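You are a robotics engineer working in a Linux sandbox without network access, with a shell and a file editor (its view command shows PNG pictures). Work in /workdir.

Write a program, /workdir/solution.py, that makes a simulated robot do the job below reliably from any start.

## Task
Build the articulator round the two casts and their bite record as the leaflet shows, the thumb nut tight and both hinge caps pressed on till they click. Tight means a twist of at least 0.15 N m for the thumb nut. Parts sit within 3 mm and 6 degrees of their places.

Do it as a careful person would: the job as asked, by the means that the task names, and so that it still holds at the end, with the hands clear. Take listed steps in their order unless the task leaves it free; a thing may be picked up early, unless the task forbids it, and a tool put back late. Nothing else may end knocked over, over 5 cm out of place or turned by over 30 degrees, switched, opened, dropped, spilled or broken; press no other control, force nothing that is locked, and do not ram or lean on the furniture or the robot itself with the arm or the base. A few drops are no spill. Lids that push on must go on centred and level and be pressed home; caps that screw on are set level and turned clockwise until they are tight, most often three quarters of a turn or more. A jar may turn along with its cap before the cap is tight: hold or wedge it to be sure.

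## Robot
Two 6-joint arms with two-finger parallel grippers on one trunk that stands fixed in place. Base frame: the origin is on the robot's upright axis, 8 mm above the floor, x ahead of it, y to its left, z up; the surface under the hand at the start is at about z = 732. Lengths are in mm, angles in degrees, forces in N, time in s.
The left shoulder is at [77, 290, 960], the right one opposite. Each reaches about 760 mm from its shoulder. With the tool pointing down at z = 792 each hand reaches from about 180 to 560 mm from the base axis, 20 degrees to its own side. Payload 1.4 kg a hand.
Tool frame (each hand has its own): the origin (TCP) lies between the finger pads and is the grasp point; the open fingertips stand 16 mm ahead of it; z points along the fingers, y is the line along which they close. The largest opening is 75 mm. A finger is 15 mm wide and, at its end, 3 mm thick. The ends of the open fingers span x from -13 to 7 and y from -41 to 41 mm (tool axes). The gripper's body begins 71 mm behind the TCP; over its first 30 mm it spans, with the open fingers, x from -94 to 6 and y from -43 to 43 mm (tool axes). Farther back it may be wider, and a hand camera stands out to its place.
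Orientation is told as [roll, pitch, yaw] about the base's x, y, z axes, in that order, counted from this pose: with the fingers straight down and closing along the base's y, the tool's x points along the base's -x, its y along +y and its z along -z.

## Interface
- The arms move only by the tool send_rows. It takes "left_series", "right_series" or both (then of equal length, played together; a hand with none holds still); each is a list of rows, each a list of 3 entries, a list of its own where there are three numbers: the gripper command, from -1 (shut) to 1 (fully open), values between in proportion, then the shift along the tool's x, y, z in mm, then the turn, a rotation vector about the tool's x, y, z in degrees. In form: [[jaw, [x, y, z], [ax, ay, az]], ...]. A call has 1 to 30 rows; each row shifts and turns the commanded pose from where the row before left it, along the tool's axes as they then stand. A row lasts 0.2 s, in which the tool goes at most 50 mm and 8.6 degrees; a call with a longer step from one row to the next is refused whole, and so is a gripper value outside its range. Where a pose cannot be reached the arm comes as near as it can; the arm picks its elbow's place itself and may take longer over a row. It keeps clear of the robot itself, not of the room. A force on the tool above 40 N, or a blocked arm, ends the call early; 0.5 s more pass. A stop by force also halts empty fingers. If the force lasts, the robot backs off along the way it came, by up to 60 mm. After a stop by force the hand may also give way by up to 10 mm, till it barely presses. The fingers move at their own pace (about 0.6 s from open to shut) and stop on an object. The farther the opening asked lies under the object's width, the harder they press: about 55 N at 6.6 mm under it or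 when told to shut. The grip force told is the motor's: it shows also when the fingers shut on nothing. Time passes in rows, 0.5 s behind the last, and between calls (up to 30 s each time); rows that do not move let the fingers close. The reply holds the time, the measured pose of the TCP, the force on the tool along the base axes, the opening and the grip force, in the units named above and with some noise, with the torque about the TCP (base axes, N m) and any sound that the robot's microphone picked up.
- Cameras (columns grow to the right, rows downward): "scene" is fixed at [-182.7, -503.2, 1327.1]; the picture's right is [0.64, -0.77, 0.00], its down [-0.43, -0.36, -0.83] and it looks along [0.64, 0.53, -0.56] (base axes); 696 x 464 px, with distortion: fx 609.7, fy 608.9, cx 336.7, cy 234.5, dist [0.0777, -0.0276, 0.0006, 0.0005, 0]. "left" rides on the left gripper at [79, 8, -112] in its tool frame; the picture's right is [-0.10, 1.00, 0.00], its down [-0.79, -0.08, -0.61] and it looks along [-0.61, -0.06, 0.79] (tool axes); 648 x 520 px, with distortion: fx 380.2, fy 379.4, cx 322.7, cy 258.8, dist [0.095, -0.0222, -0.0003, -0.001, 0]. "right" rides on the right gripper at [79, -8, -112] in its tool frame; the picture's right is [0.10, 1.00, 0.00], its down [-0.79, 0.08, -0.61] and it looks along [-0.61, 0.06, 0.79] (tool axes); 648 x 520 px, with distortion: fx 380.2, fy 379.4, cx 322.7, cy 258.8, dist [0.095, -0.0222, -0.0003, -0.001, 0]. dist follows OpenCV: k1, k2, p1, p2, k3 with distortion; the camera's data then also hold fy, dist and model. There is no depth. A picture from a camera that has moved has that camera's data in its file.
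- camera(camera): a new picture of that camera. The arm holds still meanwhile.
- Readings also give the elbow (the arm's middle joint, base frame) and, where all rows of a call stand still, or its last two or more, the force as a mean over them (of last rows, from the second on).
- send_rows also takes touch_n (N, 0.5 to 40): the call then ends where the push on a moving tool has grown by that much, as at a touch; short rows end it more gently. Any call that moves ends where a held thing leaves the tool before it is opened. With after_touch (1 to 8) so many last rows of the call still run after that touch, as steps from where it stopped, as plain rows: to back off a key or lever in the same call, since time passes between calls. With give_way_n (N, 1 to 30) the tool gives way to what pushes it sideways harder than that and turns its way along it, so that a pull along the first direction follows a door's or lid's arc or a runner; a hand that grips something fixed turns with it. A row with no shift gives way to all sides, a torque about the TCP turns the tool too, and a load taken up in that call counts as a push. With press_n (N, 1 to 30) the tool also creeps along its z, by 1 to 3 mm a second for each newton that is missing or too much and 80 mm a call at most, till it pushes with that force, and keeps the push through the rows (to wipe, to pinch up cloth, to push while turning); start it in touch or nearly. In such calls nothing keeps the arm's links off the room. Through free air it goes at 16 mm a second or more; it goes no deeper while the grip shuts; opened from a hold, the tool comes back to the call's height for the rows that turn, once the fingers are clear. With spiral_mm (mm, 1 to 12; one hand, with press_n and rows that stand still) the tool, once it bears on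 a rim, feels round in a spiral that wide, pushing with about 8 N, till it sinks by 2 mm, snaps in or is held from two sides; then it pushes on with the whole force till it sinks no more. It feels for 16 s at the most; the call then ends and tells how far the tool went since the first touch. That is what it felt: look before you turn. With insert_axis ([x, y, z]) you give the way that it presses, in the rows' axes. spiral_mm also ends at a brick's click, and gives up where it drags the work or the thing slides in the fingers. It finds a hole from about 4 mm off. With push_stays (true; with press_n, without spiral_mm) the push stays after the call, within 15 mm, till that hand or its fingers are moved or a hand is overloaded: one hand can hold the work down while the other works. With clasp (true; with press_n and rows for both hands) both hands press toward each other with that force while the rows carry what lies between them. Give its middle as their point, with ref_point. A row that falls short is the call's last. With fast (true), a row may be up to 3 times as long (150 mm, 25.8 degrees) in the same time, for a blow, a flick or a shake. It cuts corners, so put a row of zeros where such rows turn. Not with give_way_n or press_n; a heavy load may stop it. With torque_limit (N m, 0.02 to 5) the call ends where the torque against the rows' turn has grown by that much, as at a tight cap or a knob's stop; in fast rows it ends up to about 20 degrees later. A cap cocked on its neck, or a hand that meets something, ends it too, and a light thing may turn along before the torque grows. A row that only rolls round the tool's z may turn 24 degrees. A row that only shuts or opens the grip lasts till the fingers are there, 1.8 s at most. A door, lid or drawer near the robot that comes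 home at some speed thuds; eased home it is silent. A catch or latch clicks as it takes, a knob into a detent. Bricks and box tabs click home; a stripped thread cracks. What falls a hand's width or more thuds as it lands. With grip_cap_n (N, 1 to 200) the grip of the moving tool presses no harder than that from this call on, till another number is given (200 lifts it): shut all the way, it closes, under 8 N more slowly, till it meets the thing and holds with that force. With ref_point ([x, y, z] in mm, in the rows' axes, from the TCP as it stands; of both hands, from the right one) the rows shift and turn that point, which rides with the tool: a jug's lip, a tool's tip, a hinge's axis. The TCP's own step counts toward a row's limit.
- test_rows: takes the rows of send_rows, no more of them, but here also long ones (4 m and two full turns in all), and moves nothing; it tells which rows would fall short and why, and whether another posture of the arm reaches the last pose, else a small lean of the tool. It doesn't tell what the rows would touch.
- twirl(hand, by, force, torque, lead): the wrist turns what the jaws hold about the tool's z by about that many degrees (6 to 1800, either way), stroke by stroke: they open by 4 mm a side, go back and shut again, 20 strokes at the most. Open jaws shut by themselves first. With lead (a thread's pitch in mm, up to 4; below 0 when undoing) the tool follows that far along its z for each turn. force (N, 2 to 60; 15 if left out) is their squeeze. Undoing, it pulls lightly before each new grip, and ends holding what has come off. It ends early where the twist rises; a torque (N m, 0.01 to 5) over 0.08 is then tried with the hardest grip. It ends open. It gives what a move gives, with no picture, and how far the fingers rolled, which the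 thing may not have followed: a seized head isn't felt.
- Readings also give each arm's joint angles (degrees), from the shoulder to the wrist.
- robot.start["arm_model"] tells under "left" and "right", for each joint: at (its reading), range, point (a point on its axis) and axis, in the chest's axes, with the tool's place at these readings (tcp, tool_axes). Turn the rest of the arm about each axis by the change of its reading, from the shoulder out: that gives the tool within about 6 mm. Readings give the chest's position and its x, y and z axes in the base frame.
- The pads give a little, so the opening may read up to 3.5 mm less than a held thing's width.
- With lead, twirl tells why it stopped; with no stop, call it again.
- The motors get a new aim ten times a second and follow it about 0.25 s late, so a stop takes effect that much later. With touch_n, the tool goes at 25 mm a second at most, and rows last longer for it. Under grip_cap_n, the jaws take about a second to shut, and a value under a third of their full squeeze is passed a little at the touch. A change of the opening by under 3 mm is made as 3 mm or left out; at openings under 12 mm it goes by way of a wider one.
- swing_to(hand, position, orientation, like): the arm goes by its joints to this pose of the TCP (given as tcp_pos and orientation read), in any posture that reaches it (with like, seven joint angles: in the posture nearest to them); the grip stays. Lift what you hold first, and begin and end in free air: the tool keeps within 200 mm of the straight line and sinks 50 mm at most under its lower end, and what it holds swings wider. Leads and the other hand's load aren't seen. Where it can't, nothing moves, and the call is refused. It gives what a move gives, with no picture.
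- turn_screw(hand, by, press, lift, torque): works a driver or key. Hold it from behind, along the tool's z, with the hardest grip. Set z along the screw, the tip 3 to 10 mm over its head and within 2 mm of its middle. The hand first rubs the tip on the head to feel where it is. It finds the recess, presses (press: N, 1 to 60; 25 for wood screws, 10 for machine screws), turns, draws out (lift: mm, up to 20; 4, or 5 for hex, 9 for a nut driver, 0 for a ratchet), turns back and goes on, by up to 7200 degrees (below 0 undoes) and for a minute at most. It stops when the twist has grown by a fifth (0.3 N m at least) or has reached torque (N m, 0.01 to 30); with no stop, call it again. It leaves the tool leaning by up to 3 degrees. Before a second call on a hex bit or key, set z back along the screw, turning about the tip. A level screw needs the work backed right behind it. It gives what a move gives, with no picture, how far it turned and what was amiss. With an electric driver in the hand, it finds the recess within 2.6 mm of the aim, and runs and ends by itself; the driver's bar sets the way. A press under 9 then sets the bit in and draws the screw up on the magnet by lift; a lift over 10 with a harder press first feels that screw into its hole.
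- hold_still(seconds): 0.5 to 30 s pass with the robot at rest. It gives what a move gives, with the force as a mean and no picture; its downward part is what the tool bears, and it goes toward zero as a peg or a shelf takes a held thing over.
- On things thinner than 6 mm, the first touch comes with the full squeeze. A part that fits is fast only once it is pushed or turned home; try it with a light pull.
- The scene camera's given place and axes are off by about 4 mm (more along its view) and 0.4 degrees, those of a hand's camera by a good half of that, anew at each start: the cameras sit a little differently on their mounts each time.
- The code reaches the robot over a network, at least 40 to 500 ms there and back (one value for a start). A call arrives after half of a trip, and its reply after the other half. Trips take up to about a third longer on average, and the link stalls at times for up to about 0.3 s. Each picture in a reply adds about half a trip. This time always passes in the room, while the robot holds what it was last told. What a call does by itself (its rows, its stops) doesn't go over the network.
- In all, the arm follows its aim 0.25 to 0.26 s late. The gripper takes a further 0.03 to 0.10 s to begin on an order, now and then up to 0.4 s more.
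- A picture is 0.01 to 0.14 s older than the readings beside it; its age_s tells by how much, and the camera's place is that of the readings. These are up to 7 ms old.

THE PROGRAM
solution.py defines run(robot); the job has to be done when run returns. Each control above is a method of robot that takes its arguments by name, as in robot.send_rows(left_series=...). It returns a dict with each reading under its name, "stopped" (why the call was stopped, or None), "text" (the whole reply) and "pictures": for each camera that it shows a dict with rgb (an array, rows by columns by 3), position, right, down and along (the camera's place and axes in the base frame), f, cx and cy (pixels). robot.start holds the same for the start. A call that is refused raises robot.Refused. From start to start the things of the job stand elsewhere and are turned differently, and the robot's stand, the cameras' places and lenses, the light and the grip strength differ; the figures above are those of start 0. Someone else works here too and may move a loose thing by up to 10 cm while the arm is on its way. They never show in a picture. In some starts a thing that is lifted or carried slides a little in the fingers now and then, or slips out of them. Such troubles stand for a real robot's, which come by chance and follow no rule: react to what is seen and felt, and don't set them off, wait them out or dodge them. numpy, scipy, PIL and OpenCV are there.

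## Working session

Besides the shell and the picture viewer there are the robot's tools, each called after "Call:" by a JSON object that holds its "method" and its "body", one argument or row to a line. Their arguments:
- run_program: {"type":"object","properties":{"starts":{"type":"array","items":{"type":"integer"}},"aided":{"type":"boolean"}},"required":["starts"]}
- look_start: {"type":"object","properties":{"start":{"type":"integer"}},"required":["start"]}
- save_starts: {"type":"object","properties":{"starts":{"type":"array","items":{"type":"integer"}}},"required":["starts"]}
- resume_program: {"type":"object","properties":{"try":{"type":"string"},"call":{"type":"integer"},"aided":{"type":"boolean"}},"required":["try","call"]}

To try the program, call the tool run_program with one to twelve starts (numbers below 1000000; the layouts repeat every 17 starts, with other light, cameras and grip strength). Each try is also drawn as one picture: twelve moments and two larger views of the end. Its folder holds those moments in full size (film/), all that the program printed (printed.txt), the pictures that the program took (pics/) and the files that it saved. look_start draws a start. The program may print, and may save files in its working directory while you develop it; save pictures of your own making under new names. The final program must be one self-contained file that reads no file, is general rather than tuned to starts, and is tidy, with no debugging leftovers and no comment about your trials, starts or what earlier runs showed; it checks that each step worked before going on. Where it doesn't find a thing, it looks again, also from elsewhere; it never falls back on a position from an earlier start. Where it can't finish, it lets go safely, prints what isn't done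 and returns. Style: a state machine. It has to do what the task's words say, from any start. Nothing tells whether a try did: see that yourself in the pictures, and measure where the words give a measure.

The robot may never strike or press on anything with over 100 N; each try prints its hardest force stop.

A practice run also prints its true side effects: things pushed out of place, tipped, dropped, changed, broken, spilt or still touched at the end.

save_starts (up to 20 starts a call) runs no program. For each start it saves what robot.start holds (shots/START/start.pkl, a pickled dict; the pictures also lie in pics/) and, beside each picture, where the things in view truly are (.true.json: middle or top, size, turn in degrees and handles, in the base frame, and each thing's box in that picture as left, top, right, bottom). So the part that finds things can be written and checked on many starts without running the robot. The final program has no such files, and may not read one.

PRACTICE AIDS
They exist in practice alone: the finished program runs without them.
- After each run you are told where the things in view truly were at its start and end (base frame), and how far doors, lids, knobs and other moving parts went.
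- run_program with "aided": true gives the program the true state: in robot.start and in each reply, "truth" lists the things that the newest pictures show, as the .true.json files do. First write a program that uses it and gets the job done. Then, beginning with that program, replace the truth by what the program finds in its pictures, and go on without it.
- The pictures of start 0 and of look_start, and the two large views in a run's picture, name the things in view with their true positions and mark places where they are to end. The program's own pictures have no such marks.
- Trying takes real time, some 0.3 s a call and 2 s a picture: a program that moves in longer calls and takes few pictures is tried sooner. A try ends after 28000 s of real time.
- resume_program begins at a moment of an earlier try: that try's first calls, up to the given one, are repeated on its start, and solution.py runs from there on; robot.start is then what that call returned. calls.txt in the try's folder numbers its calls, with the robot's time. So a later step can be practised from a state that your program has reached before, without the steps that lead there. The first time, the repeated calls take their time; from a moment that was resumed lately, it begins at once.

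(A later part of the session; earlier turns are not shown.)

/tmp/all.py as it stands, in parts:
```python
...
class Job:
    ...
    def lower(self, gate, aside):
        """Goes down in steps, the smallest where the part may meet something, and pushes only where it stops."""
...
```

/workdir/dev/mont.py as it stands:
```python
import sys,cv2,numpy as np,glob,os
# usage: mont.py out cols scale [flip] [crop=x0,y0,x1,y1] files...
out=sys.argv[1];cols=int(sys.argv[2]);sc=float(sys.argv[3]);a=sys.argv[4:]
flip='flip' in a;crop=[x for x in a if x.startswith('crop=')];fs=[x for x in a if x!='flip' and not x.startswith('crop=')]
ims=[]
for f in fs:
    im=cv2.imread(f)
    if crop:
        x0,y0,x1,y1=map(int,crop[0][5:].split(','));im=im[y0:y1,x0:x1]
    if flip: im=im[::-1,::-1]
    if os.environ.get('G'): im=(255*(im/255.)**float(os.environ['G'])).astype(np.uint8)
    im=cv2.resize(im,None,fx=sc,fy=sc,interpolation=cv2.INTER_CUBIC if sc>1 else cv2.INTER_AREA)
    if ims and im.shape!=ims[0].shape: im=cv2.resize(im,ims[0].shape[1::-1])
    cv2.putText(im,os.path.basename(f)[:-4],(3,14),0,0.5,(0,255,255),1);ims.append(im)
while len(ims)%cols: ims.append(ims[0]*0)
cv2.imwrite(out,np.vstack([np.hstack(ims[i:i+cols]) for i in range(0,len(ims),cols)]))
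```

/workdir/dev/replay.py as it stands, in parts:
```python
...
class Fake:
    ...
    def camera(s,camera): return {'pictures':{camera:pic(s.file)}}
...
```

```bash
cd /workdir && cat src/h_world.py
```

```text
# ---------------------------------------------------------------------------
# Finding the things and keeping track of them
# ---------------------------------------------------------------------------

MODEL_ERROR = spread(0.15, 0.1)
CAMERA_ERROR = spread(0.5, 0.15)
ANYWHERE = spread([40, 40, 0.15], [0.15, 0.15, 15])
NUDGED = spread([4, 4, 0.1], [0.1, 0.1, 5])
PLAY = spread([1.5, 1.5, 0.5], [0.8, 0.8, 2])
SLID = spread(3, 5)
TUMBLED = spread(5, [10, 10, 6])
LYING = spread([5, 5, 0.5], [1, 1, 6])
SLIDING = spread([2, 0.3, 8], [1.5, 9, 1.5])
CREEPING = spread([0.85, 0.04, 1], [0.2, 1.3, 0.2])
LEVEL = spread([1e3, 1e3, 0.6], [0.9, 0.9, 1e3])
GOOD_FIT, SURE_FIT = 0.5, 0.8


def carried(doubt, frame):
    """A doubt about a frame, in the axes that the frame is given in."""
    return adjoint(frame) @ doubt @ adjoint(frame).T


def in_fingers(rest, doubt):
    return carried(doubt, inverse(rest) @ pose(PAD))


def about_middle(shape, rest, doubt):
    return carried(doubt, pose(shape.middle, rest[:3, :3].T))


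class Thing(Node):
    def __init__(self, belief, name, kind, seat=(0, 0, 0), base=None):
        self.name, self.kind, self.shape, self.seat, self.base = name, kind, kind.shape, pose(seat), base
        self.found = self.fallen = self.set_on = self.fastened = False
        self.best_score = self.lead_over_twins = 0.0
        self.mishaps = collections.Counter()
        super().__init__(belief, None, np.eye(4), np.zeros((6, 6)))

    def attach(self, parent, rest, doubt):
        super().attach(parent, rest, self.possible(doubt))

    def possible(self, doubt):
        """A round thing's turn about its own axis neither shows nor matters, and a post cannot turn in its socket."""
        keep = np.array([1, 1, 1, 1, 1, self.kind.period != ROUND and not (self.kind is POST and self.set_on)])
        return doubt * keep * keep[:, None]

    def unsettle(self):
        self.belief.loosen(self, self.slack, 1.0)

    @property
    def slack(self):
        """How it may have moved unnoticed."""
        steady = self.loose and not self.leaning
        return self.possible(PLAY if self.done else about_middle(self.shape, self.rest, NUDGED) if steady else SLID)

    @property
    def sliding(self):
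        """How it may have moved in the fingers: mostly downward."""
        x, _, z = -self.parent.placed[2, :3]
        downward = pose(rotation=rot("y", np.degrees(np.arctan2(x, z))))
        return self.possible(in_fingers(self.rest, carried(SLIDING, downward)))

    @property
    def loose(self):
        """Whether it rests on the bench, rather than in the fingers or in another thing."""
        return self.parent.parent is None

    @property
    def leaning(self):
        return self.fallen and apply(self.rest - self.shape.laid_down(self.rest), self.shape.skin)[:, 2].max() > 3

    def lie_flat(self):
        """A fallen part that leans on nothing lies flat on the bench, whatever a picture seems to say."""
        if self.fallen and self.loose and not self.leaning:
            flat = self.shape.laid_down(self.rest)
            self.belief.learn(self.parent, self, flat, np.linalg.inv(about_middle(self.shape, flat, LEVEL / 4)))

    @property
    def middle(self):
        return apply(self.placed, self.shape.middle)

    @property
    def sought(self):
        """Whether to look out for it: it is missing, or what was taken for it has never fitted very well."""
        doubtful = not self.found or (self.loose and self.best_score < SURE_FIT)
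        return doubtful and not self.fallen and self.name not in IN_STAND

    @property
    def done(self):
        return self.set_on and (self.fastened or self.kind not in (NUT, CAP))

    @property
    def meeting(self):
        """The point of it at which it meets what it goes onto."""
        return self.kind.lead + max(self.base.seat[2, 3] - self.seat[2, 3], 0) * UP

    def centred(self, at):
        """The pose, shifted onto the middle of what the part goes onto."""
        return shifted(at, apply(self.base.placed @ inverse(self.base.seat) @ self.seat - at, self.meeting) * [1, 1, 0])

    def misfit(self, place):
        """The shift of its middle, its turn and its tilt, counted from a place."""
        off = inverse(place) @ self.placed
        turn = 0.0 if self.kind.period == ROUND else wrap(yaw_of(off), self.kind.period)
        return self.middle - apply(place, self.shape.middle), turn, tilt_of(off)

    def sits(self, place, limits):
        shift, turn, tilt = self.misfit(place)
        if self.kind in (NUT, CAP) and not self.fastened:
            shift, tilt = (shift - np.clip(shift[2], 0, self.kind.proud - 1) * UP) * [0.45, 0.45, 1], tilt / 2
        return norm(shift) < limits[0] and np.hypot(turn, tilt) < limits[1]

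    def turns(self, first=0.0):
        return np.array([upright(0, 0, 0, first + yaw) for yaw in np.arange(0, 360, self.kind.period)])


class World:
    def __init__(self, robot):
        self.robot, self.belief = robot, Belief()
        self.bench = Node(self.belief, None, pose((0, 0, 738)), spread([0, 0, 15], [0.03, 0.03, 0]))
        self.left, self.right = self.hands = [Hand(robot, self.belief, name) for name in SIDE]
        self.left.other, self.right.other = self.right, self.left
        self.frame, self.leaflet, self.stand = fixtures = [
            Thing(self.belief, *named) for named in (("frame", FRAME), ("leaflet", LEAFLET), ("stand", STAND))]
        self.named = {thing.name: thing for thing in fixtures}
        for name, kind, seat, base in STEPS:
            self.named[name] = Thing(self.belief, name, kind, seat, self.named[base])
        self.things = list(self.named.values())
        self.parts = self.things[len(fixtures):]
        self.site = None

    def study_fingers(self, hand):
        """Finds how the camera sits on its mount from the outlines of the fingers."""
        fit = Fit(hand.picture(), finger_outlines(hand.gap), *self.belief.expect(hand.camera, hand.tool), reach=20)
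        if fit.score > GOOD_FIT:
            self.belief.learn(hand.camera, hand.tool, fit.at, fit.information, fit.pull)

    def look(self, hand):
        sight = Sight(self, hand, hand.picture())
        sight.study()
        return sight

    def settle(self, part, placed):
        """Takes a part that has fallen to be where it was found."""
        if part.kind.reversible and tilt_of(placed) > 90:
            placed = placed @ pose(part.shape.middle, rot("x", 180)) @ pose(-part.shape.middle)
        parent = next((holder for holder, place in self.sockets(part)
                       if norm(apply(placed - holder.placed @ place, part.kind.lead) * [1, 1, 0.4]) < 8
                       and tilt_of(placed) < 20), self.bench)
        part.found = part.fallen = True
        part.attach(parent, inverse(parent.placed) @ placed, spread(1.5, 2))
        part.lie_flat()

    def laid_down(self, shape, placed):
        return self.bench.placed @ shape.laid_down(inverse(self.bench.placed) @ placed)

    def sockets(self, part):
        """What the part can be stuck into, and where."""
        holes = [(self.stand, turn @ pose(IN_STAND[part.name])) for turn in self.stand.turns() if part.name in IN_STAND]
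        return holes + [(self.frame, other.seat) for other in self.parts if other.kind is part.kind]

    def solids(self, but):
        return [planes for thing in self.things if thing.found and but not in (thing, thing.parent)
                for planes in screens_of(thing.shape, thing.placed)]

    def vacant(self, thing, position):
        """Whether the thing could lie there: over the bench, and not where another thing is."""
        return self.on_bench(position) and outside(self.solids(thing), position) > 2

    def jostle(self, share=0.1):
        """The frame and all that is on it may have shifted under a touch, but seated parts stay level and together."""
        self.belief.loosen(self.frame, NUDGED / 200, 1.0)
        for part in self.parts:
            if part.parent is self.frame:
                self.belief.loosen(part, part.possible(share * PLAY), 1.0)
            if part.done:
                level = upright(*part.rest[:2, 3], part.seat[2, 3], yaw_of(part.rest))
                self.belief.learn(self.frame, part, level, np.linalg.inv(LEVEL))
                sideways = adjoint(pose(-part.meeting))[:2] / part.kind.play
                self.belief.learn(part.base, part, inverse(part.base.placed) @ part.centred(part.placed), sideways.T @ sideways)

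    def place_of(self, part):
        """Where the leaflet draws the part."""
        return self.frame.placed @ part.seat

    def seat_of(self, part):
        return part.centred(self.place_of(part))

    def on_bench(self, positions):
        if self.site is None:
            return (np.abs(positions[..., :2] - [475, 0]) < [275, 500]).all(-1)
        return (np.abs(apply(inverse(self.site), positions)[..., :2] - [75, -25]) < [295, 495]).all(-1)


class Sight:
    """What one picture tells of the world."""

    def __init__(self, world, hand, view):
        self.world, self.belief, self.hand, self.camera, self.view = world, world.belief, hand, hand.camera, view
        self.eye, self.gripper = hand.camera.placed, gripper_shape(round(hand.gap))
        self.confirmed, self.screened = {}, []

    def study(self):
        """Learns from the surest fits first, so that they guide the others."""
        world = self.world
        fits = {thing: self.fit(thing) for thing in world.things if thing.found and self.in_view(thing)}
        for thing in sorted(fits, key=lambda thing: -fits[thing].score * min(fits[thing].support, 40) ** 0.25):
            if fits[thing].seen > 0.15:
                self.track(thing)
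        self.screened = [thing for thing, fit in fits.items() if fit.seen < 0.25]
        for thing in world.things:
            if thing.sought and (thing is world.frame or world.frame.parent):
                self.find(thing)

    @property
    def shows_articulator(self):
        frame = self.world.frame
        return frame.found and any(thing is frame or thing.set_on for thing in self.confirmed)

    def in_view(self, thing):
        middle = apply(inverse(self.eye), thing.middle)
        return middle[2] > 30 and norm(middle[:2]) - thing.shape.radius < middle[2]

    def screens(self, thing, at):
        """The solids that may hide the thing, in the camera's axes."""
        screens = screens_of(self.gripper, inverse(self.camera.rest))
        middle, back, other_hand = apply(at, thing.shape.middle), inverse(self.eye), self.hand.other
        others = [(other.shape, at @ other.rest if other.parent is thing else back @ other.placed)
                  for other in self.world.things if other is not thing and other.found]
        for shape, other_at in others + [(gripper_shape(round(other_hand.gap)), back @ other_hand.tool.placed)]:
            there = apply(other_at, shape.middle)
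            if norm(unit(there) - unit(middle)) < shape.radius / norm(there) + thing.shape.radius / norm(middle) + 0.05:
                screens += screens_of(shape, other_at)
        return screens

    def fit(self, thing, slack=None):
        expected, doubt = self.belief.expect(self.camera, thing)
        return self.fit_near(thing, expected, doubt if slack is None else 3 * doubt + slack)

    def fit_near(self, thing, expected, doubt):
        """The best fit within the doubt, by way of a search where that spans more than a few pixels."""
        shape, view, doubt, screens = thing.shape, self.view, doubt + MODEL_ERROR, self.screens(thing, expected)
        fits = [Fit(view, shape, expected, doubt, screens, 5)]
        if fits[0].seen > 0.15 and fits[0].score < 0.93:
            blur, guesses = fits[0].outline.variants(expected, doubt)
            if blur > 2:
                starts = search(view, shape, guesses, screens, 2 * int(min(1.5 * blur + 2, 45)), thing.kind.colour, 2)
                fits += [Fit(view, shape, expected, doubt, screens, 6, start) for _, start in starts]
        return max(fits, key=lambda fit: fit.merit)

    def track(self, thing):
        fit = self.fit(thing)
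        held = thing.parent is self.hand.tool
        if fit.seen > 0.35 and (fit.score < 0.8 or held):
            slack = thing.sliding if held else thing.slack
            moved = self.fit_slidden(thing, slack) if held else self.fit(thing, slack)
            if moved.merit > fit.merit + 0.08 and moved.score > GOOD_FIT + 0.05 and moved.seen > 0.3:
                self.belief.loosen(thing, slack, 1.0)
                fit = moved
        if fit.score > GOOD_FIT and fit.seen > 0.2:
            self.learn(thing, fit)
        elif thing.loose and fit.seen > 0.5 and fit.score < 0.3 and thing is not self.world.leaflet:
            thing.found = False
        if thing.kind.twins and thing.loose and fit.score > 0.35 and fit.seen > 0.2:
            self.tell_from_twins(thing, fit.at)

    def tell_from_twins(self, thing, at):
        """Adds up the evidence, picture by picture, for the pose against those that look much like it."""
        own, *others = (Fit(self.view, thing.shape, at @ twin, 10 * MODEL_ERROR, self.screens(thing, at @ twin), 4).evidence
                        for twin in (np.eye(4), *thing.kind.twins))
        thing.lead_over_twins = leads = 0.8 * thing.lead_over_twins + own - np.array(others)
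        if leads.min() < 0:
            thing.attach(thing.parent, thing.rest @ thing.kind.twins[leads.argmin()], NUDGED / 4)
            thing.lead_over_twins = -leads.min()

    def fit_slidden(self, thing, slack):
        """A held thing slides down along the pads and turns about the line between them."""
        expected, doubt = self.belief.expect(self.camera, thing)
        screens, down = self.screens(thing, expected), self.hand.tool.placed[2, :3] * [-1, 0, -1]
        guesses = [inverse(self.camera.rest) @ pose(PAD, rot("y", turn)) @ pose(slide * down - PAD) @ thing.rest
                   for turn in (-36, -27, -19, -12, -7, -3, 0, 3, 7, 12, 19, 27, 36) for slide in range(-4, 21, 4)]
        starts = [start for _, start in search(self.view, thing.shape, guesses, screens, 8, thing.kind.colour, 4)]
        fits = [Fit(self.view, thing.shape, expected, doubt + slack + MODEL_ERROR, screens, 6, start)
                for start in starts + [expected]]
        return max(fits, key=lambda fit: fit.merit)

    def learn(self, thing, fit):
        error = MODEL_ERROR * (100 if thing is self.world.leaflet else 25 if thing.fallen and thing.loose else 1)
        self.belief.learn(self.camera, thing, fit.at, fit.information, fit.pull, error)
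        thing.lie_flat()
        self.eye, thing.best_score = self.camera.placed, max(thing.best_score, fit.score)
        self.confirmed[thing] = fit.score

    def find(self, thing):
        """Looks for a thing that stands upright anywhere on the bench."""
        world, finds = self.world, []
        bench, doubt = self.belief.expect(self.camera, world.bench)
        score, seen = (0.45, 0.2) if thing is world.leaflet else (0.6, 0.6)
        score = thing.best_score + 0.1 if thing.found else score
        score, reaches = (SURE_FIT, (12, 24, 36)) if world.site is None else (score, (8,))
        for rest, reach in itertools.product(self.proposals(thing)[:10], reaches):
            prior = carried(doubt, inverse(rest)) + thing.possible(ANYWHERE) + MODEL_ERROR
            fit = Fit(self.view, thing.shape, bench @ rest, prior, self.screens(thing, bench @ rest), reach)
            if fit.score > score and fit.seen > seen and self.coloured(thing, fit):
                finds.append((fit, rest))
        if not finds:
            return
        fit, rest = max(finds, key=lambda find: find[0].score)
        thing.attach(world.bench, rest, ANYWHERE)
        thing.found, thing.best_score, thing.lead_over_twins = True, 0.0, 0.0
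        self.learn(thing, fit)
        if thing.kind.twins:
            self.tell_from_twins(thing, fit.at)
        if world.site is None:
            world.site = thing.placed
        if thing is world.stand:
            self.fill_stand()

    def coloured(self, thing, fit):
        inner = (fit.outline.pixels - 3 * fit.outline.normals)[fit.outline.contour]
        return not thing.kind.colour or self.view.sample(inner[None], self.view.colour(thing.kind.colour)).mean() > 0.3

    def proposals(self, thing, stances=(np.eye(4),), floors=(0,)):
        """Poses, at these heights over the bench, in which the thing would fit the picture, the likeliest first."""
        world, shape, found = self.world, thing.shape, []
        bench, reach = inverse(self.eye) @ world.bench.placed, 16 + 2 * int(min(shape.radius / 12, 14))
        spots = self.behind_frame if thing is world.leaflet else self.blobs if thing.kind.colour else self.sweep
        for stance in stances:
            for rests in spots(thing, bench, stance, floors):
                guesses = [bench @ rest @ stance for rest in rests]
                screens = self.screens(thing, guesses[0])
                for score, start in search(self.view, shape, guesses, screens, reach, thing.kind.colour, 3):
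                    start = start @ inverse(stance)
                    position = self.on_plane(bench, start[:3, 3], rests[0][2, 3])
                    found.append((score, upright(*position, yaw_of(inverse(bench) @ start)) @ stance))
        return [rest for _, rest in sorted(found, key=lambda item: -item[0])]

    def explain(self, but):
        """Marks the gripper and the edges of all known things in the view."""
        known = self.gripper_mask()
        for thing in self.world.things:
            if thing.found and thing is not but:
                at = inverse(self.eye) @ thing.placed
                outline = Outline(self.view, thing.shape, at, self.screens(thing, at), None)
                half = outline.normals[:, ::-1] * [1, -1] * outline.length[:, None] / 2
                dashes = np.stack([outline.pixels - half, outline.pixels + half], 1).round().astype(np.int32)
                cv2.polylines(known, dashes, False, 1, 8 if thing is self.world.leaflet else 4)
        self.view.explain(known)

    def strokes(self):
        """The rays to both ends of each straight edge in the picture that is not explained."""
        view = self.view
        ends = cv2.createLineSegmentDetector().detect(cv2.cvtColor(view.rgb, cv2.COLOR_RGB2GRAY))[0].reshape(-1, 2, 2)
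        explained = view.sample(np.linspace(ends[:, 0], ends[:, 1], 12), view.explained).mean(0) > 0.7
        return view.rays(ends).reshape(-1, 2, 3)[(norm(ends[:, 0] - ends[:, 1]) > 20) & ~explained] @ self.eye[:3, :3].T

    def support(self, points):
        """How clearly the picture shows an edge along each column of points."""
        pixels = self.view.project(apply(inverse(self.eye), points))
        bins = direction_bins((pixels[-1] - pixels[0])[:, ::-1] * [1, -1])
        x, y = np.clip(pixels.round().astype(int), -1, [self.view.width, self.view.height]).T + SEARCH_PAD
        return np.array(self.view.edges)[bins[:, None], y, x].mean(1)

    def gripper_mask(self):
        mask = np.zeros(self.view.rgb.shape[:2], np.uint8)
        for corners in self.gripper.corners:
            hull = cv2.convexHull(self.view.project(apply(inverse(self.camera.rest), corners)).astype(np.int32))
            cv2.polylines(cv2.fillConvexPoly(mask, hull, 1), [hull], True, 1, 9)
        return mask

    def fill_stand(self):
        """The posts and the pin stand in the stand's holes; each is confirmed before it is gripped."""
        world = self.world
        nearer = min(world.stand.turns(), key=lambda turn: norm(apply(world.stand.placed @ turn, IN_STAND["left post"])
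                                                                - world.frame.middle))
        for name, hole in IN_STAND.items():
            thing = world.named[name]
            if thing.parent in (None, world.stand):
                lean = 2.0 if thing.kind is PIN else 0.5
                thing.attach(world.stand, nearer @ pose(hole), spread([0.4, 0.4, 0.3], [lean, lean, 1.5]))
                thing.found = True

    @staticmethod
    def on_plane(bench, ray, height):
        """Where a ray meets the level plane at a height over the bench, in the bench's axes."""
        eye, way = inverse(bench)[:3, 3], ray @ bench[:3, :3]
        return eye + way * (height - eye[2]) / min(way[2], -1e-6)

    def behind_frame(self, *_):
        site = inverse(self.world.bench.placed) @ self.world.site
        yield [site @ upright(x, y, 0, yaw) for x in range(190, 320, 30) for y in range(-120, 121, 40) for yaw in (-4, 0, 4)]

    def blobs(self, thing, bench, stance, floors):
        """For each patch of the thing's colour and size, the ways in which it might lie there."""
        world, shape = self.world, thing.shape
        mask = (self.view.colour(thing.kind.colour) > 0.5) * (1 - self.gripper_mask())
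        mask = cv2.morphologyEx(mask, cv2.MORPH_OPEN, np.ones((3, 3), np.uint8))
        _, _, stats, centres = cv2.connectedComponentsWithStats(mask)
        middle, solids, found = apply(stance, shape.middle)[2], world.solids(thing), []
        for area, ray in zip(stats[1:, cv2.CC_STAT_AREA], self.view.rays(centres)[1:]):
            for floor in floors:
                position = self.on_plane(bench, ray, floor + middle)
                size = shape.radius * self.view.focal[0] / max(apply(bench, position)[2], 1)
                there = apply(world.bench.placed, position)
                if 0.3 < area / size ** 2 < 5 and world.vacant(thing, there):
                    if not floor or outside(solids, there - middle * UP) < 8:
                        yaws = thing.kind.yaws(stance, 15 if shape.radius < 60 else 7.5)
                        found.append((-area, [upright(*position[:2], floor, yaw) for yaw in yaws]))
        return [rests for _, rests in sorted(found, key=lambda item: item[0])[:8]]

    def sweep(self, thing, bench, *_, cell=1.5):
        """The likeliest places of a flat thing's outline, in the picture redrawn as if taken from straight above."""
        middle = thing.shape.middle[2]
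        y, x = np.mgrid[-560:660:cell, 180:860:cell].astype(np.float32)
        pixels = self.view.project(apply(bench, np.stack([x, y, np.full_like(x, 2 * middle)], -1)))
        rows, columns = np.nonzero(self.view.inside(pixels))
        if not len(rows):
            return []
        window = np.s_[rows.min():rows.max() + 1, columns.min():columns.max() + 1]
        x, y, pixels = x[window], y[window], pixels[window]
        shown = padded(self.view.inside(pixels).astype(np.float32), 0)
        maps = [layer * shown for layer in edge_maps(self.view.sample(pixels))]
        points, _, outward, _, contour = thing.shape.seen_from(1e4 * UP + 1)
        chosen = np.flatnonzero(contour)[::max(1, contour.sum() // 60)]
        found = []
        for yaw in np.arange(0, thing.kind.period, 4):
            turn = rot("z", yaw).T
            offsets = np.round(points[chosen] @ turn / cell).astype(int) + SEARCH_PAD
            score = sum(maps[b][row:row + x.shape[0]:2, column:column + x.shape[1]:2]
                        for b, (column, row, _) in zip(direction_bins(outward[chosen] @ turn), offsets))
            _, top, _, (column, row) = cv2.minMaxLoc(score)
            position = np.array([x[2 * row, 2 * column], y[2 * row, 2 * column], middle])
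            if top > 0.4 * len(chosen) and self.world.vacant(thing, apply(self.world.bench.placed, position)):
                found.append((-top, [upright(*position[:2], 0, yaw)]))
        return [rests for _, rests in sorted(found, key=lambda item: item[0])[:4]]
```

```bash
cd /workdir && cat > solution.py <<'EOF'
def run(robot):
    print({k: v for k, v in robot.start.items() if k.startswith("right_")})
    robot.camera(camera="right")
    robot.camera(camera="scene")
EOF
```

```text
(no output)
```

Call:
{"method": "resume_program", "body": {
  "try": "061_start6003",
  "call": 775
}}

```text
start 6003: the program ran to its end; ended at 1572 s after 2 calls; force stops 0; side effects: ar pin is still touched; ar cap does not stay where it was left; ar nut does not stay where it was left; ar upper does not stay where it was left; ar cap does not stay where it was left; ar post does not stay where it was left; picture: runs/062_start6003/film.png
truly, at the start (base frame, mm): incisal table middle [363.0, 120.0, 759.0], turned 28.0 degrees; mounting plate middle [459.0, 166.0, 758.0], turned -92.0 degrees; yellow lower cast middle [439.0, 263.0, 768.0], turned 55.0 degrees; bite record middle [325.0, 293.0, 754.0], turned 116.0 degrees; green upper cast middle [549.0, 162.0, 779.0], turned -101.0 degrees; fork post middle [563.0, -285.0, 815.0], turned -94.0 degrees; fork post middle [556.0, -385.0, 815.0], turned -94.0 degrees; articulator arm middle [405.0, -202.0, 754.0], turned -97.0 degrees; incisal pin middle [560.0, -337.0, 811.0], turned -94.0 degrees; hinge cap middle [470.0, -313.0, 756.0], turned 94.0 degrees; hinge cap middle [481.0, -450.0, 756.0], turned -65.0 degrees; thumb nut middle [308.0, -66.0, 755.0], turned 131.0 degrees; articulator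 frame middle [447.0, -7.0, 762.0], turned -94.0 degrees; disinfectant spray bottle middle [522.0, -664.0, 1031.0], turned -94.0 degrees; disinfectant spray bottle trigger middle [524.0, -633.0, 1099.0], turned to -0.0 degrees (shut 0.0, open 20.0); post stand middle [560.0, -335.0, 763.0], turned -94.0 degrees
truly, at the end (base frame, mm): incisal table middle [385.0, -2.0, 769.0], turned 16.0 degrees; mounting plate middle [456.0, -7.0, 768.0], turned -95.0 degrees; yellow lower cast middle [456.0, -7.0, 791.0], turned -96.0 degrees; bite record middle [453.0, -7.0, 815.0], turned -96.0 degrees; green upper cast middle [449.0, -10.0, 848.0], turned -96.0 degrees; fork post middle [513.0, 40.0, 832.0], turned -94.0 degrees; fork post middle [503.0, -69.0, 823.0], turned -94.0 degrees; articulator arm middle [438.0, -9.0, 858.0], turned -95.0 degrees; incisal pin middle [377.0, -4.0, 908.0], turned -23.0 degrees; hinge cap middle [505.0, 38.0, 889.0], turned 132.0 degrees; hinge cap middle [497.0, -73.0, 880.0], turned 9.0 degrees; thumb nut middle [444.0, -12.0, 872.0], turned 135.0 degrees; articulator frame middle [447.0, -7.0, 762.0], turned -94.0 degrees; model tongue middle [475.0, 488.0, 770.0], turned -94.0 degrees; model molar middle [404.0, 585.0, 778.0], turned -94.0 degrees; model incisor middle [456.0, 581.0, 780.0], turned -94.0 degrees
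truly, parts that move: disinfectant spray bottle trigger turns from 0 (shut) to 20 (open) degrees: -0 at the start, -0 to -0 on the way, -0 at the end
{'right_tcp_pos': [377.5, 0.2, 967.8], 'right_orientation': [-0.4, -24.3, 63.8], 'right_ft_force': [-0.7, -1.6, 5.4], 'right_torque': [-0.06, 0.14, 0.03], 'right_finger_gap': 16.8, 'right_grip_force': 32.2, 'right_joint angles': [42.1, 24.4, 0.0, 78.2, 54.5, 81.6, -19.8], 'right_elbow': [156.2, -213.0, 1200.0]}
```

```bash
cd /workdir && cp bak/solution_final_q.py solution.py; ls runs/062_start6003/pics | tail -8; python3 dev/mont.py /tmp/m.png 2 1 flip runs/061_start6003/pics/827_right.png $(ls -t runs/062_start6003/pics/*right.png | head -1)
```

```text
840_right.json
840_right.png
841_scene.json
841_scene.png
```

View /tmp/m.png

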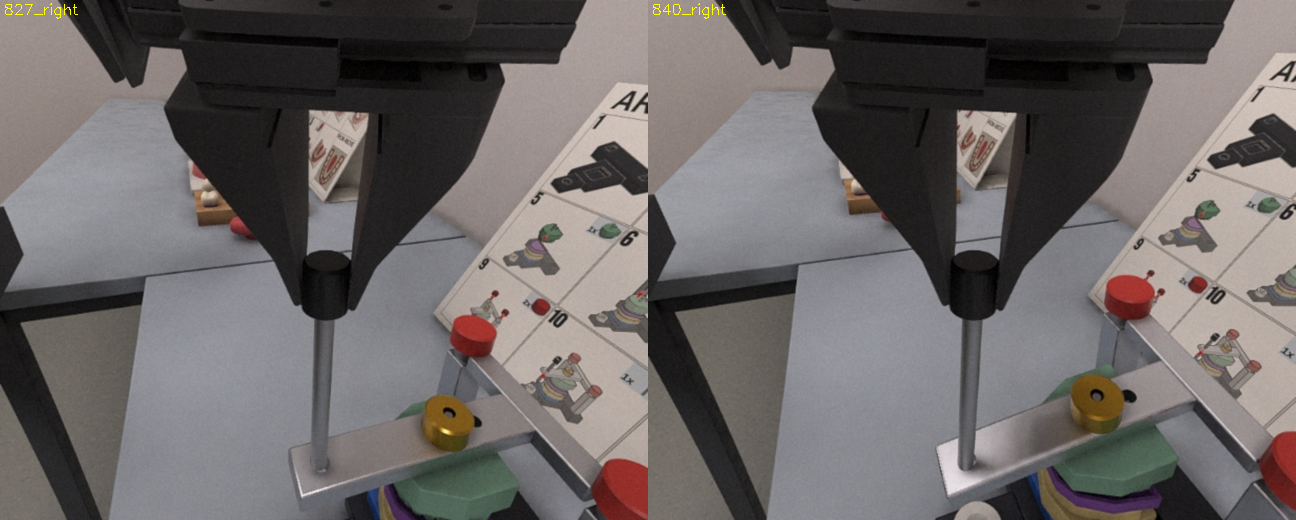

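```bash
cd /workdir
python3 dev/mont.py /tmp/m.png 2 6 flip crop=270,10,380,100 runs/061_start6003/pics/827_right.png runs/062_start6003/pics/840_right.png; cat runs/061_start6003/pics/827_right.json; echo; cat runs/062_start6003/pics/840_right.json; echo; cat src/d_view.py
```

```text
{"position": [334.8, -106.8, 1050.1], "right": [-0.9303, 0.361, -0.0659], "down": [0.1088, 0.4431, 0.8898], "along": [0.3504, 0.8206, -0.4516], "f": 380.2, "cx": 322.7, "cy": 258.8, "fy": 379.4, "dist": [0.095, -0.0222, -0.0003, -0.001, 0], "model": "radial", "age_s": 0.023}
{"position": [331.2, -108.1, 1037.7], "right": [-0.9309, 0.3623, -0.0475], "down": [0.1321, 0.4552, 0.8806], "along": [0.3406, 0.8134, -0.4715], "f": 380.2, "cx": 322.7, "cy": 258.8, "fy": 379.4, "dist": [0.095, -0.0222, -0.0003, -0.001, 0], "model": "radial", "age_s": 0.036}
# ---------------------------------------------------------------------------
# Pictures, and fitting a shape's edges to them
# ---------------------------------------------------------------------------

HUES = {"blue": (220, 16, 0.45, 1), "yellow": (42, 12, 0.33, 0.66), "purple": (288, 24, 0.33, 1), "red": (3, 12, 0.5, 1),
        "green": (122, 38, 0.15, 0.5), "brass": (40, 12, 0.62, 1), "wood": (29, 8, 0.38, 0.7), "ivory": (33, 20, 0.08, 0.18)}
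VIVID = (2.2 * np.eye(3) - 1.2 / 3).astype(np.float32)
EDGE_VARIANCE = 4.0
CHANCE = 0.4        # how well an edge is matched where it speaks neither for a pose nor against it
SEARCH_PAD = 100


def ramp(values, zero, one):
    return np.clip((values - zero) / (one - zero), 0, 1)


def padded(image, value):
    return cv2.copyMakeBorder(image, *[SEARCH_PAD] * 4, cv2.BORDER_CONSTANT, value=value)


def edge_maps(image):
    """How clearly an edge runs through each pixel, for eight directions."""
    smooth = cv2.GaussianBlur(cv2.transform(image, VIVID), (0, 0), 0.8)
    total = np.ones((1, 3))
    dx, dy = (cv2.Sobel(smooth, cv2.CV_32F, *d) for d in ((1, 0), (0, 1)))
    xx, xy, yy = (cv2.transform(product, total) for product in (dx * dx, dx * dy, dy * dy))
    strength = xx + yy + 3 * (16 + 0.027 * cv2.transform(smooth, total)) ** 2
    cosine, sine, maps = (xx - yy) / strength, 2 * xy / strength, []
    for angle in np.arange(8) * np.pi / 4:
        aligned = np.maximum(cv2.addWeighted(cosine, np.cos(angle), sine, np.sin(angle), 0), 0)
        maps.append(padded(cv2.blur(cv2.dilate(aligned * aligned * aligned, np.ones((3, 3))), (3, 3)), 0.2))
    return maps


def direction_bins(normals):
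    return np.round(np.arctan2(normals[:, 1], normals[:, 0]) / np.pi * 8).astype(int) % 8


class View:
    """One picture. All points are in the camera's own axes."""

    def __init__(self, picture):
        self.rgb = np.ascontiguousarray(picture["rgb"])
        self.height, self.width = self.rgb.shape[:2]
        self.focal = np.array([picture["f"], picture.get("fy", picture["f"])])
        self.centre = np.array([picture["cx"], picture["cy"]])
        self.dist = np.array(picture.get("dist", np.zeros(5)), float)
        axes = np.column_stack([picture[k] for k in ("right", "down", "along")])
        self.told = pose(picture["position"], Rotation.from_matrix(axes).as_matrix())
        self.image = cv2.GaussianBlur(self.rgb.astype(np.float32), (0, 0), 0.6)
        self.colours, self.explained = {}, np.zeros(self.rgb.shape[:2], np.uint8)

    def tones(self):
        """Hue, saturation and brightness, with the bench as the neutral colour of brightness 1."""
        pixels = self.image[::6, ::6].reshape(-1, 3)
        plain = pixels[(pixels.min(1) > 0.75 * pixels.max(1)) & (pixels[:, 1] > 0.6 * np.percentile(pixels, 85))]
        bench = np.median(plain if len(plain) > 50 else pixels, 0) + 1
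        return cv2.split(cv2.cvtColor(cv2.GaussianBlur(self.image, (0, 0), 0.6) / bench, cv2.COLOR_RGB2HSV))

    def colour(self, name):
        """How well each pixel matches a colour, from 0 to 1."""
        if name not in self.colours:
            hue, saturation, brightness = self.tones
            if name == "black":
                match = ramp(brightness, 0.6, 0.4) * ramp(saturation * brightness, 0.16, 0.08)
            else:
                middle, width, least, most = HUES[name]
                match = (ramp(np.abs(wrap(hue - middle)), 1.5 * width, 0.7 * width) * ramp(brightness, 0.15, 0.3)
                         * ramp(saturation, 0.6 * least, least) * ramp(saturation, most + 0.12, most))
            if name == "ivory":
                match = np.maximum(match * ramp(brightness, 0.5, 0.7), ramp(brightness, 1.1, 1.4) * ramp(saturation, 0.35, 0.25))
            self.colours[name] = match.astype(np.float32)
        return self.colours[name]

    def edges(self):
        return edge_maps(self.image)

    def explain(self, mask):
        """The edges under the mask belong to known things, and from now on speak for no other."""
        self.explained = mask
        self.edges = [np.minimum(layer, 1 - 0.7 * padded(mask, 0), dtype=np.float32) for layer in self.edges]

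    def project(self, points):
        x, y = (points[..., i] / np.maximum(points[..., 2], 1.0) for i in (0, 1))
        k1, k2, p1, p2 = self.dist[:4]
        r2 = np.minimum(x * x + y * y, 2.0)
        gain = 1 + k1 * r2 + k2 * r2 * r2
        return np.stack([x * gain + 2 * p1 * x * y + p2 * (r2 + 2 * x * x),
                         y * gain + p1 * (r2 + 2 * y * y) + 2 * p2 * x * y], -1) * self.focal + self.centre

    def rays(self, pixels):
        flat = ((np.asarray(pixels, float) - self.centre) / self.focal).reshape(-1, 1, 2)
        flat = cv2.undistortPoints(flat, np.eye(3), self.dist).reshape(-1, 2)
        return unit(np.c_[flat, np.ones(len(flat))])

    def inside(self, pixels, margin=4):
        return ((pixels > margin) & (pixels < np.array([self.width, self.height]) - 1 - margin)).all(-1)

    def sample(self, pixels, image=None):
        image = self.image if image is None else image
        return cv2.remap(image, pixels.astype(np.float32), None, cv2.INTER_LINEAR, borderMode=cv2.BORDER_REPLICATE)


class Outline:
    """The edges of a shape as they should show in a view, and the steps of colour found across them."""

    def __init__(self, view, shape, at, screens=(), reach=6):
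        points, tangents, outward, weight, contour = shape.seen_from(inverse(at)[:3, 3])
        placed = apply(at, points)
        keep = view.inside(view.project(placed)) & (placed[:, 2] > 20)
        beside = placed + 0.008 * placed[:, 2:] * (outward @ at[:3, :3].T)
        tested = np.vstack([placed - 1.5 * unit(placed), beside - 3.5 * unit(beside)])
        keep &= ~hidden(screens, np.zeros(3), tested).reshape(2, -1).any(0)
        self.view, self.points, self.weight, self.contour = view, points[keep], weight[keep], contour[keep]
        self.seen = weight[contour & keep].sum() / weight[contour].sum()
        self.pixels = view.project(placed[keep])
        along = view.project(apply(at, self.points + 0.5 * tangents[keep])) - self.pixels
        self.normals = unit(along)[:, ::-1] * [1, -1]
        out = view.project(apply(at, self.points + 0.5 * outward[keep])) - self.pixels
        self.normals *= np.where((self.normals * out).sum(1) < 0, -1, 1)[:, None]
        self.length = norm(along) * 2 * shape.spacing
        if reach and len(self.points) > 8:
            self.find_steps(unit(along), reach, shape.colour)

    def find_steps(self, along, reach, colour):
        offsets = np.arange(-reach - 2, reach + 2.01, 0.5)
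        line = self.pixels[:, None] + offsets[:, None] * self.normals[:, None]
        profile = sum(self.view.sample(line + k * along[:, None]) for k in (-1.5, 0, 1.5)) / 3
        step = norm((profile[:, 4:] - profile[:, :-4]) @ VIVID)
        before, here, after = step[:, :-2], step[:, 1:-1], step[:, 2:]
        peak = (here >= before) & (here > after)
        where = offsets[3:-3] + 0.25 * (after - before) / np.maximum(2 * here - before - after, 1e-6)
        contrast = here / (5.0 + 0.02 * profile[:, 3:-3].mean(2))
        strength = np.where(peak, np.clip(contrast - 0.8, 0, None), 0)
        if colour:
            match = self.view.sample(line, self.view.colour(colour))
            change = np.abs(match[:, 6:] - match[:, :-6])
            strength[self.contour] *= (0.1 + 1.5 * change).clip(0, 1)[self.contour]
        best = np.argsort(-strength, 1)[:, :4]
        self.strength = np.take_along_axis(strength, best, 1)
        self.steps = np.where(self.strength > 0, np.take_along_axis(where, best, 1), 99.0)

    def misses(self, at, scale):
        """For each sample the distance in pixels to its likeliest step, and how clear that step is."""
        moved = ((self.view.project(apply(at, self.points)) - self.pixels) * self.normals).sum(1)
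        miss = self.steps - moved[:, None]
        best = np.argmax(np.sqrt(self.strength) / (1 + (miss / (1.0 + scale)) ** 2) ** 2, 1)[:, None]
        strength = np.take_along_axis(self.strength, best, 1)[:, 0]
        return np.take_along_axis(miss, best, 1)[:, 0], strength ** 2 / (strength ** 2 + 1.0)

    def slopes(self, at):
        """Pixels that each sample moves along its normal per unit twist of the shape."""
        placed = apply(at, self.points)
        here = self.view.project(placed)
        slope = np.stack([((self.view.project(placed + 0.1 * at[:3, i]) - here) * self.normals).sum(1) / 0.1
                          for i in range(3)], 1)
        return np.c_[slope, np.cross(self.points, slope)]

    def variants(self, at, doubt):
        """The pixels that the doubt spans, and poses within it that change the outline's form, not just its place."""
        root = np.linalg.cholesky(doubt)
        slopes = self.slopes(at) @ root
        warps = slopes - self.normals @ np.linalg.lstsq(self.normals, slopes, rcond=None)[0]
        _, sizes, modes = np.linalg.svd(warps / np.sqrt(len(warps)), full_matrices=False)
        counts = np.minimum(1.3 * sizes[:3], (4, 2, 1)).astype(int)
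        steps = np.array(list(itertools.product(*(np.arange(-n, n + 1) * 2 / size for n, size in zip(counts, sizes)))))
        return np.percentile(norm(slopes), 85), [at @ from_twist(root @ (step @ modes[:3])) for step in steps[norm(steps) < 2.7]]


class Fit:
    """A shape's pose in a view, from a guess and that guess's covariance (a twist in the shape's axes)."""

    def __init__(self, view, shape, guess, doubt, screens=(), reach=6, start=None):
        self.at = guess if start is None else start
        self.score = self.seen = self.support = self.merit = self.evidence = 0.0
        self.information, self.pull = np.zeros((6, 6)), np.zeros(6)
        prior = np.linalg.inv(doubt)
        scale = reach / 2
        while True:
            self.outline = outline = Outline(view, shape, self.at, screens, max(3, round(2 * scale)))
            if len(outline.points) <= 8:
                return
            slopes = outline.slopes(self.at)
            last = scale < 0.8
            for _ in range(5):
                miss, clear = outline.misses(self.at, scale)
                weight = outline.weight * clear * np.minimum(outline.length, 6) / EDGE_VARIANCE
                weight = weight / (1 + (miss / (1.5 * scale)) ** 2) ** 2
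                self.information, pull = slopes.T @ (weight[:, None] * slopes), slopes.T @ (weight * miss)
                trust = min(1.0, 1.0 / scale ** 2)
                step = np.linalg.solve(trust * self.information + prior,
                                       trust * pull - prior @ to_twist(inverse(guess) @ self.at))
                self.at = self.at @ from_twist(step)
                self.pull = pull - self.information @ step
                scale = max(0.7, scale * 0.85)
            if last:
                break
        miss, clear = outline.misses(self.at, scale)
        share = outline.weight * outline.contour
        self.seen = outline.seen
        self.support = (share * clear * (np.abs(miss) < 1.3)).sum()
        self.score = self.support / max(share.sum(), 1e-6)
        stray = to_twist(inverse(guess) @ self.at)
        matched = clear / (1 + (miss / 1.3) ** 4)
        self.merit = np.average(matched, weights=outline.weight) - 0.002 * min(stray @ prior @ stray, 50)
        telling = np.minimum(matched - CHANCE, 1 - view.sample(outline.pixels[None], view.explained)[0])
        self.evidence = telling @ (np.sqrt(outline.weight) * np.minimum(outline.length, 6))


def screens_of(shape, at):
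    """A shape's solids in the axes that its pose is given in."""
    back = inverse(at)
    return [planes @ back for planes in shape.solids]


def slide_scores(view, outline, reach, colour):
    """How well the outline matches the picture's edges and colour, slid up to reach pixels each way in steps of two."""
    def window(image, pixel):
        x, y = pixel
        return image[y - reach:y + reach + 1:2, x - reach:x + reach + 1:2]

    chosen = np.flatnonzero(outline.contour)
    chosen = chosen[::max(1, len(chosen) // 90)]
    pixels, normals, weight = outline.pixels[chosen] + SEARCH_PAD, outline.normals[chosen], outline.weight[chosen]
    on, inner, outer = (np.round(pixels + k * normals).astype(int) for k in (0, -3, 3))
    score = sum(w * window(view.edges[b], p) for w, b, p in zip(weight, direction_bins(normals), on))
    if colour:
        match = padded(view.colour(colour), 0.3)
        score = 0.5 * score + sum(w * (0.5 * window(match, a) - 0.25 * window(match, b)) for w, a, b in zip(weight, inner, outer))
    return score / weight.sum()


def search(view, shape, guesses, screens=(), reach=24, colour=None, keep=1):
    """Slides each guess over the picture; gives the best (score, pose)."""
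    shifts, found = np.arange(-reach, reach + 1, 2), []
    penalty = 0.05 * (shifts[:, None] ** 2 + shifts ** 2) / reach ** 2
    for guess in guesses:
        outline = Outline(view, shape, guess, screens, None)
        if outline.contour.sum() >= 10:
            score = slide_scores(view, outline, reach, colour) - penalty
            row, column = np.unravel_index(np.argmax(score), score.shape)
            middle = outline.pixels[outline.contour].mean(0)
            before, after = view.rays([middle, middle + [shifts[column], shifts[row]]])
            found.append((float(score[row, column]), from_twist(np.r_[0, 0, 0, np.cross(before, after)]) @ guess))
    return sorted(found, key=lambda item: -item[0])[:keep]
```

View /tmp/m.png

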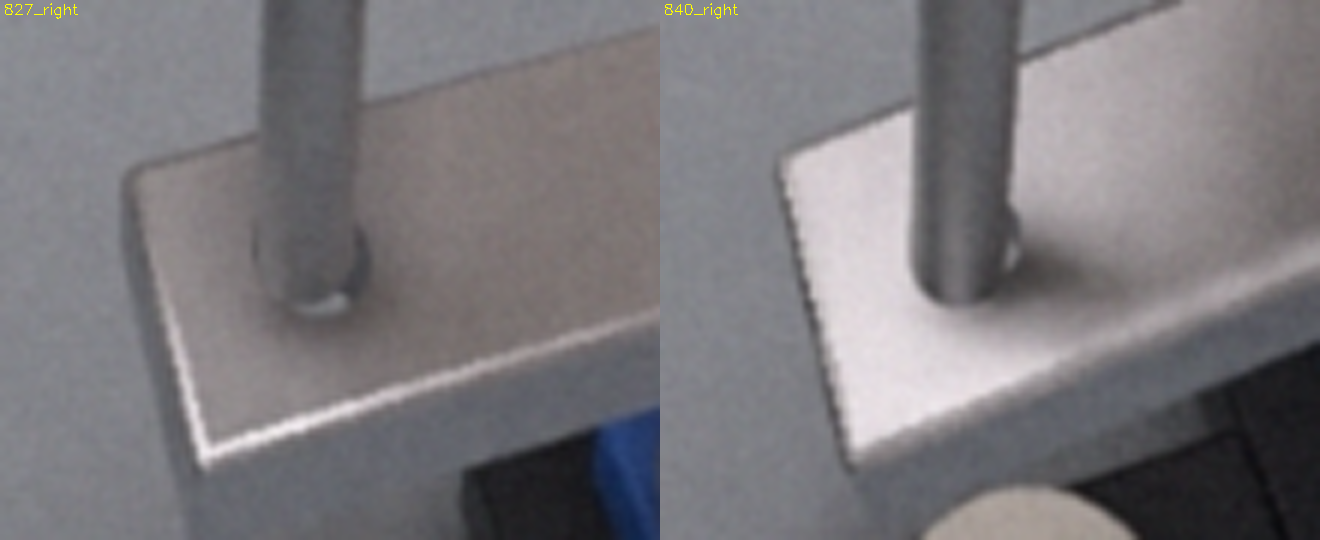

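```bash
cd /workdir && cat dev/snap.py dev/ed.py dev/py; awk '/^INSERT incisal pin/,/^RELEASE incisal pin/' runs/060_start5014/log.txt | cut -c1-210 | head -24
```

```text
"""from snap import * ; job=load('runs/X/s....pkl')"""
import sys,os,glob,json,re,pickle,time
os.environ['OPENBLAS_NUM_THREADS']='1'
text=''.join(open(f).read()+'\n' for f in sorted(glob.glob('/workdir/'+os.environ.get('SRC','src')+'/*.py')))+open('/workdir/dev/wrapper.py').read()
open('/tmp/all.py','w').write(text);exec(compile(text,'/tmp/all.py','exec'))
def pic(f):
    d=json.load(open(f[:-3]+'json'));d['rgb']=cv2.imread(f)[...,::-1];return d
class Fake:
    Refused=RuntimeError;pics=0;clock=0;truth=[];n=0
    def camera(s,camera): return {'pictures':{camera:pic(s.file)}}
def load(f):
    u=_U(open(os.path.join('/workdir',f),'rb'));u.spy=Fake();j=u.load();globals()['JOB']=j
    for h in j.world.hands: h.sounds=[]
    return j
_load=load
def load(f):
    j=_load(f)
    for t in j.world.things:
        for k,v in dict(lead_over_twins=0.0,best_score=1.0,fallen=False).items():
            if not hasattr(t,k): setattr(t,k,v)
    return j
def _path(p): return '/workdir/'+(p if '/' in p else 'src/'+p)+('' if p.endswith('.py') else '.py')
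def sub(p,a,b):
    s=open(_path(p)).read()
    if s.count(a)!=1: return print('EDIT FAILED',p,s.count(a),a[:70])
    open(_path(p),'w').write(s.replace(a,b))
def between(p,a,b,new):
    """replaces from a up to (not including) b; b None = end of file"""
    s=open(_path(p)).read()
    if s.count(a)!=1 or (b and b not in s[s.index(a)+1:]): return print('EDIT FAILED',p,s.count(a),a[:70])
    i=s.index(a);j=s.index(b,i+1) if b else len(s)
    open(_path(p),'w').write(s[:i]+new+s[j:])
#!/bin/bash
cd /workdir/dev; PYTHONPATH=/workdir/dev:$PYTHONPATH exec python3 "$@"
INSERT incisal pin #799 t=1764 cpu=154
    creep #801 [ 3.  -0.6  0.4  0.  -0.5 -0.2] -> [-0.7  0.2  0.   0.2  0.1 -0.1] dq [-0.01 -0.08 -0.01 -0.59  0.37 -0.02] F [ 0.9 -0.4 -1.6]
  look #802 p148 r 0.7s lpos 96/22, aarm 83/70, tnut 88/100, lcap 97/100, ipin 95/80
      surprise incisal pin [ 0.01  0.26 -0.03  0.12 -0.01  0.  ]
      to target [ 1.46  0.58 90.58  0.35 -0.62 -0.01]
    creep #803 [-1.5  0.4 -0.   0.2  0.3  0. ] -> [ 1.9  0.6  0.6  0.2 -0.3  0. ] dq [-0.   -0.01  0.08  0.53 -0.05  0.03] F [-0.2  0.5 -1.9]
    creep #804 [ 1.9  0.6  0.6  0.2 -0.3  0. ] -> [-1.3  0.3  0.2  0.2  0.2  0. ] dq [ 0.03 -0.03  0.   -0.59 -0.02  0.05] F [-2.2  1.2 -1.7]
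    creep #805 [-1.3  0.3  0.2  0.2  0.2  0. ] -> [ 0.2  0.4  0.4  0.2 -0.   0. ] dq [ 0.11 -0.01  0.    0.3  -0.01 -0.03] F [-0.9  0.  -1. ]
    creep #806 [-0.7  0.3 -3.1  0.1  0.4  0. ] -> [-0.4  0.2 -0.   0.1 -0.   0. ] dq [ 0.    0.61  0.   -0.19 -0.1   0.04] F [-1.3 -0.2 -0.5] push 0.0 h 87.00
    creep #807 [-0.4  0.2 -2.5  0.1 -0.   0. ] -> [-1.6  0.  -0.9  0.1  0.2  0. ] dq [ 0.03  0.01  0.39 -0.61 -0.01 -0.06] F [-0.1  0.3 -0.2] push 0.0 h 85.39
    creep #808 [-1.6  0.  -2.5  0.1  0.2  0. ] -> [-0.9 -0.1 -0.7  0.1 -0.1  0. ] dq [-0.15  0.3   0.03 -0.01 -0.02  0.04] F [-0.7  0.7 -0.7] push 0.0 h 83.59
    creep #809 [-0.9 -0.1 -5.   0.1 -0.1  0. ] -> [-0.7 -0.1 -1.2  0.1  0.3  0. ] dq [ 0.1  -0.56  1.44 -1.35  0.02  0.01] F [ 1.2 -0.3  0.2] push 0.0 h 79.83
    creep #810 [-0.7 -0.1 -5.   0.1  0.3  0. ] -> [-1.2 -0.2 -0.7  0.   0.3 -0. ] dq [ 0.01  0.23  0.84 -1.03 -0.    0.  ] F [-1.7  0.7 -0.7] push 0.0 h 75.57
    creep #811 [-1.2 -0.2 -5.   0.   0.3 -0. ] -> [-0.7 -0.2 -0.4  0.   0.2 -0. ] dq [ 0.04  0.17  0.84 -0.89 -0.01  0.01] F [-0.8 -0.2  0.5] push 0.0 h 70.97
    creep #812 [-0.7 -0.2 -5.   0.   0.2 -0. ] -> [-1.4 -0.4 -0.4  0.   0.1 -0. ] dq [ 0.04  0.4   0.59 -0.92 -0.02 -0.04] F [-1.2  0.3 -0.3] push 0.0 h 66.36
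    creep #813 [-1.4 -0.4 -5.   0.   0.1 -0. ] -> [-0.9 -0.4 -0.   0.   0.2 -0. ] dq [-0.01 -0.05  1.15 -1.19  0.04  0.01] F [-0.3  0.2 -0.8] push 0.0 h 61.39
    creep #814 [-0.9 -0.4 -5.   0.   0.2 -0. ] -> [-0.2 -0.4  1.1  0.  -0.1 -0. ] dq [-0.    0.44  0.93 -1.1  -0.01  0.01] F [ 0.4  0.  -0.1] push 0.0 h 55.25
    creep #815 [-0.2 -0.4 -5.   0.  -0.1 -0. ] -> [-0.9 -0.5 -1.2 -0.   0.2 -0. ] dq [ 0.03 -0.01  0.93 -1.18  0.    0.  ] F [-0.4 -0.3 -0.8] push 0.0 h 51.41
    creep #816 [-0.9 -0.5 -5.  -0.   0.2 -0. ] -> [-1.  -0.8 -0.3 -0.   0.1 -0. ] dq [ 0.05  0.43  0.57 -0.86  0.02  0.05] F [ 1.2 -1.1  1.2] push 0.0 h 46.74
    creep #817 [-1.  -0.8 -5.  -0.   0.1 -0. ] -> [-0.6 -0.4 -2.3  0.1  0.1 -0. ] dq [-0.07 -0.02  0.62 -0.66  0.19 -0.02] F [-0.1 -0.3 -0.4] push 0.0 h 44.07
    creep #818 [-0.6 -0.4 -5.   0.1  0.1 -0. ] -> [-1.1 -0.8 -0.8  0.   0.2 -0. ] dq [ 0.11  0.26  0.73 -1.05 -0.02  0.06] F [-1.5  0.  -1. ] push 0.0 h 39.84
    creep #819 [-1.1 -0.8 -5.   0.   0.2 -0. ] -> [-1.  -1.2 -0.9  0.1  0.1 -0.1] dq [ 0.08  0.29  0.62 -0.85  0.03 -0.01] F [-2.2 -1.2 -1.3] push 0.0 h 35.73
    creep #820 [-1.  -1.2 -5.   0.1  0.1 -0.1] -> [-1.  -0.6  0.4  0.1 -0.1 -0. ] dq [-0.35  0.58  0.57 -0.94 -0.03 -0.05] F [ 1.4 -1.  -0.3] push 0.0 h 30.33
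    creep #821 [-1.  -0.6 -5.   0.1 -0.1 -0. ] -> [-0.7 -0.6 -1.9  0.1  0.  -0. ] dq [ 0.18  0.    0.75 -0.87  0.02  0.04] F [-0.4 -0.6 -1.1] push 0.0 h 27.22
```

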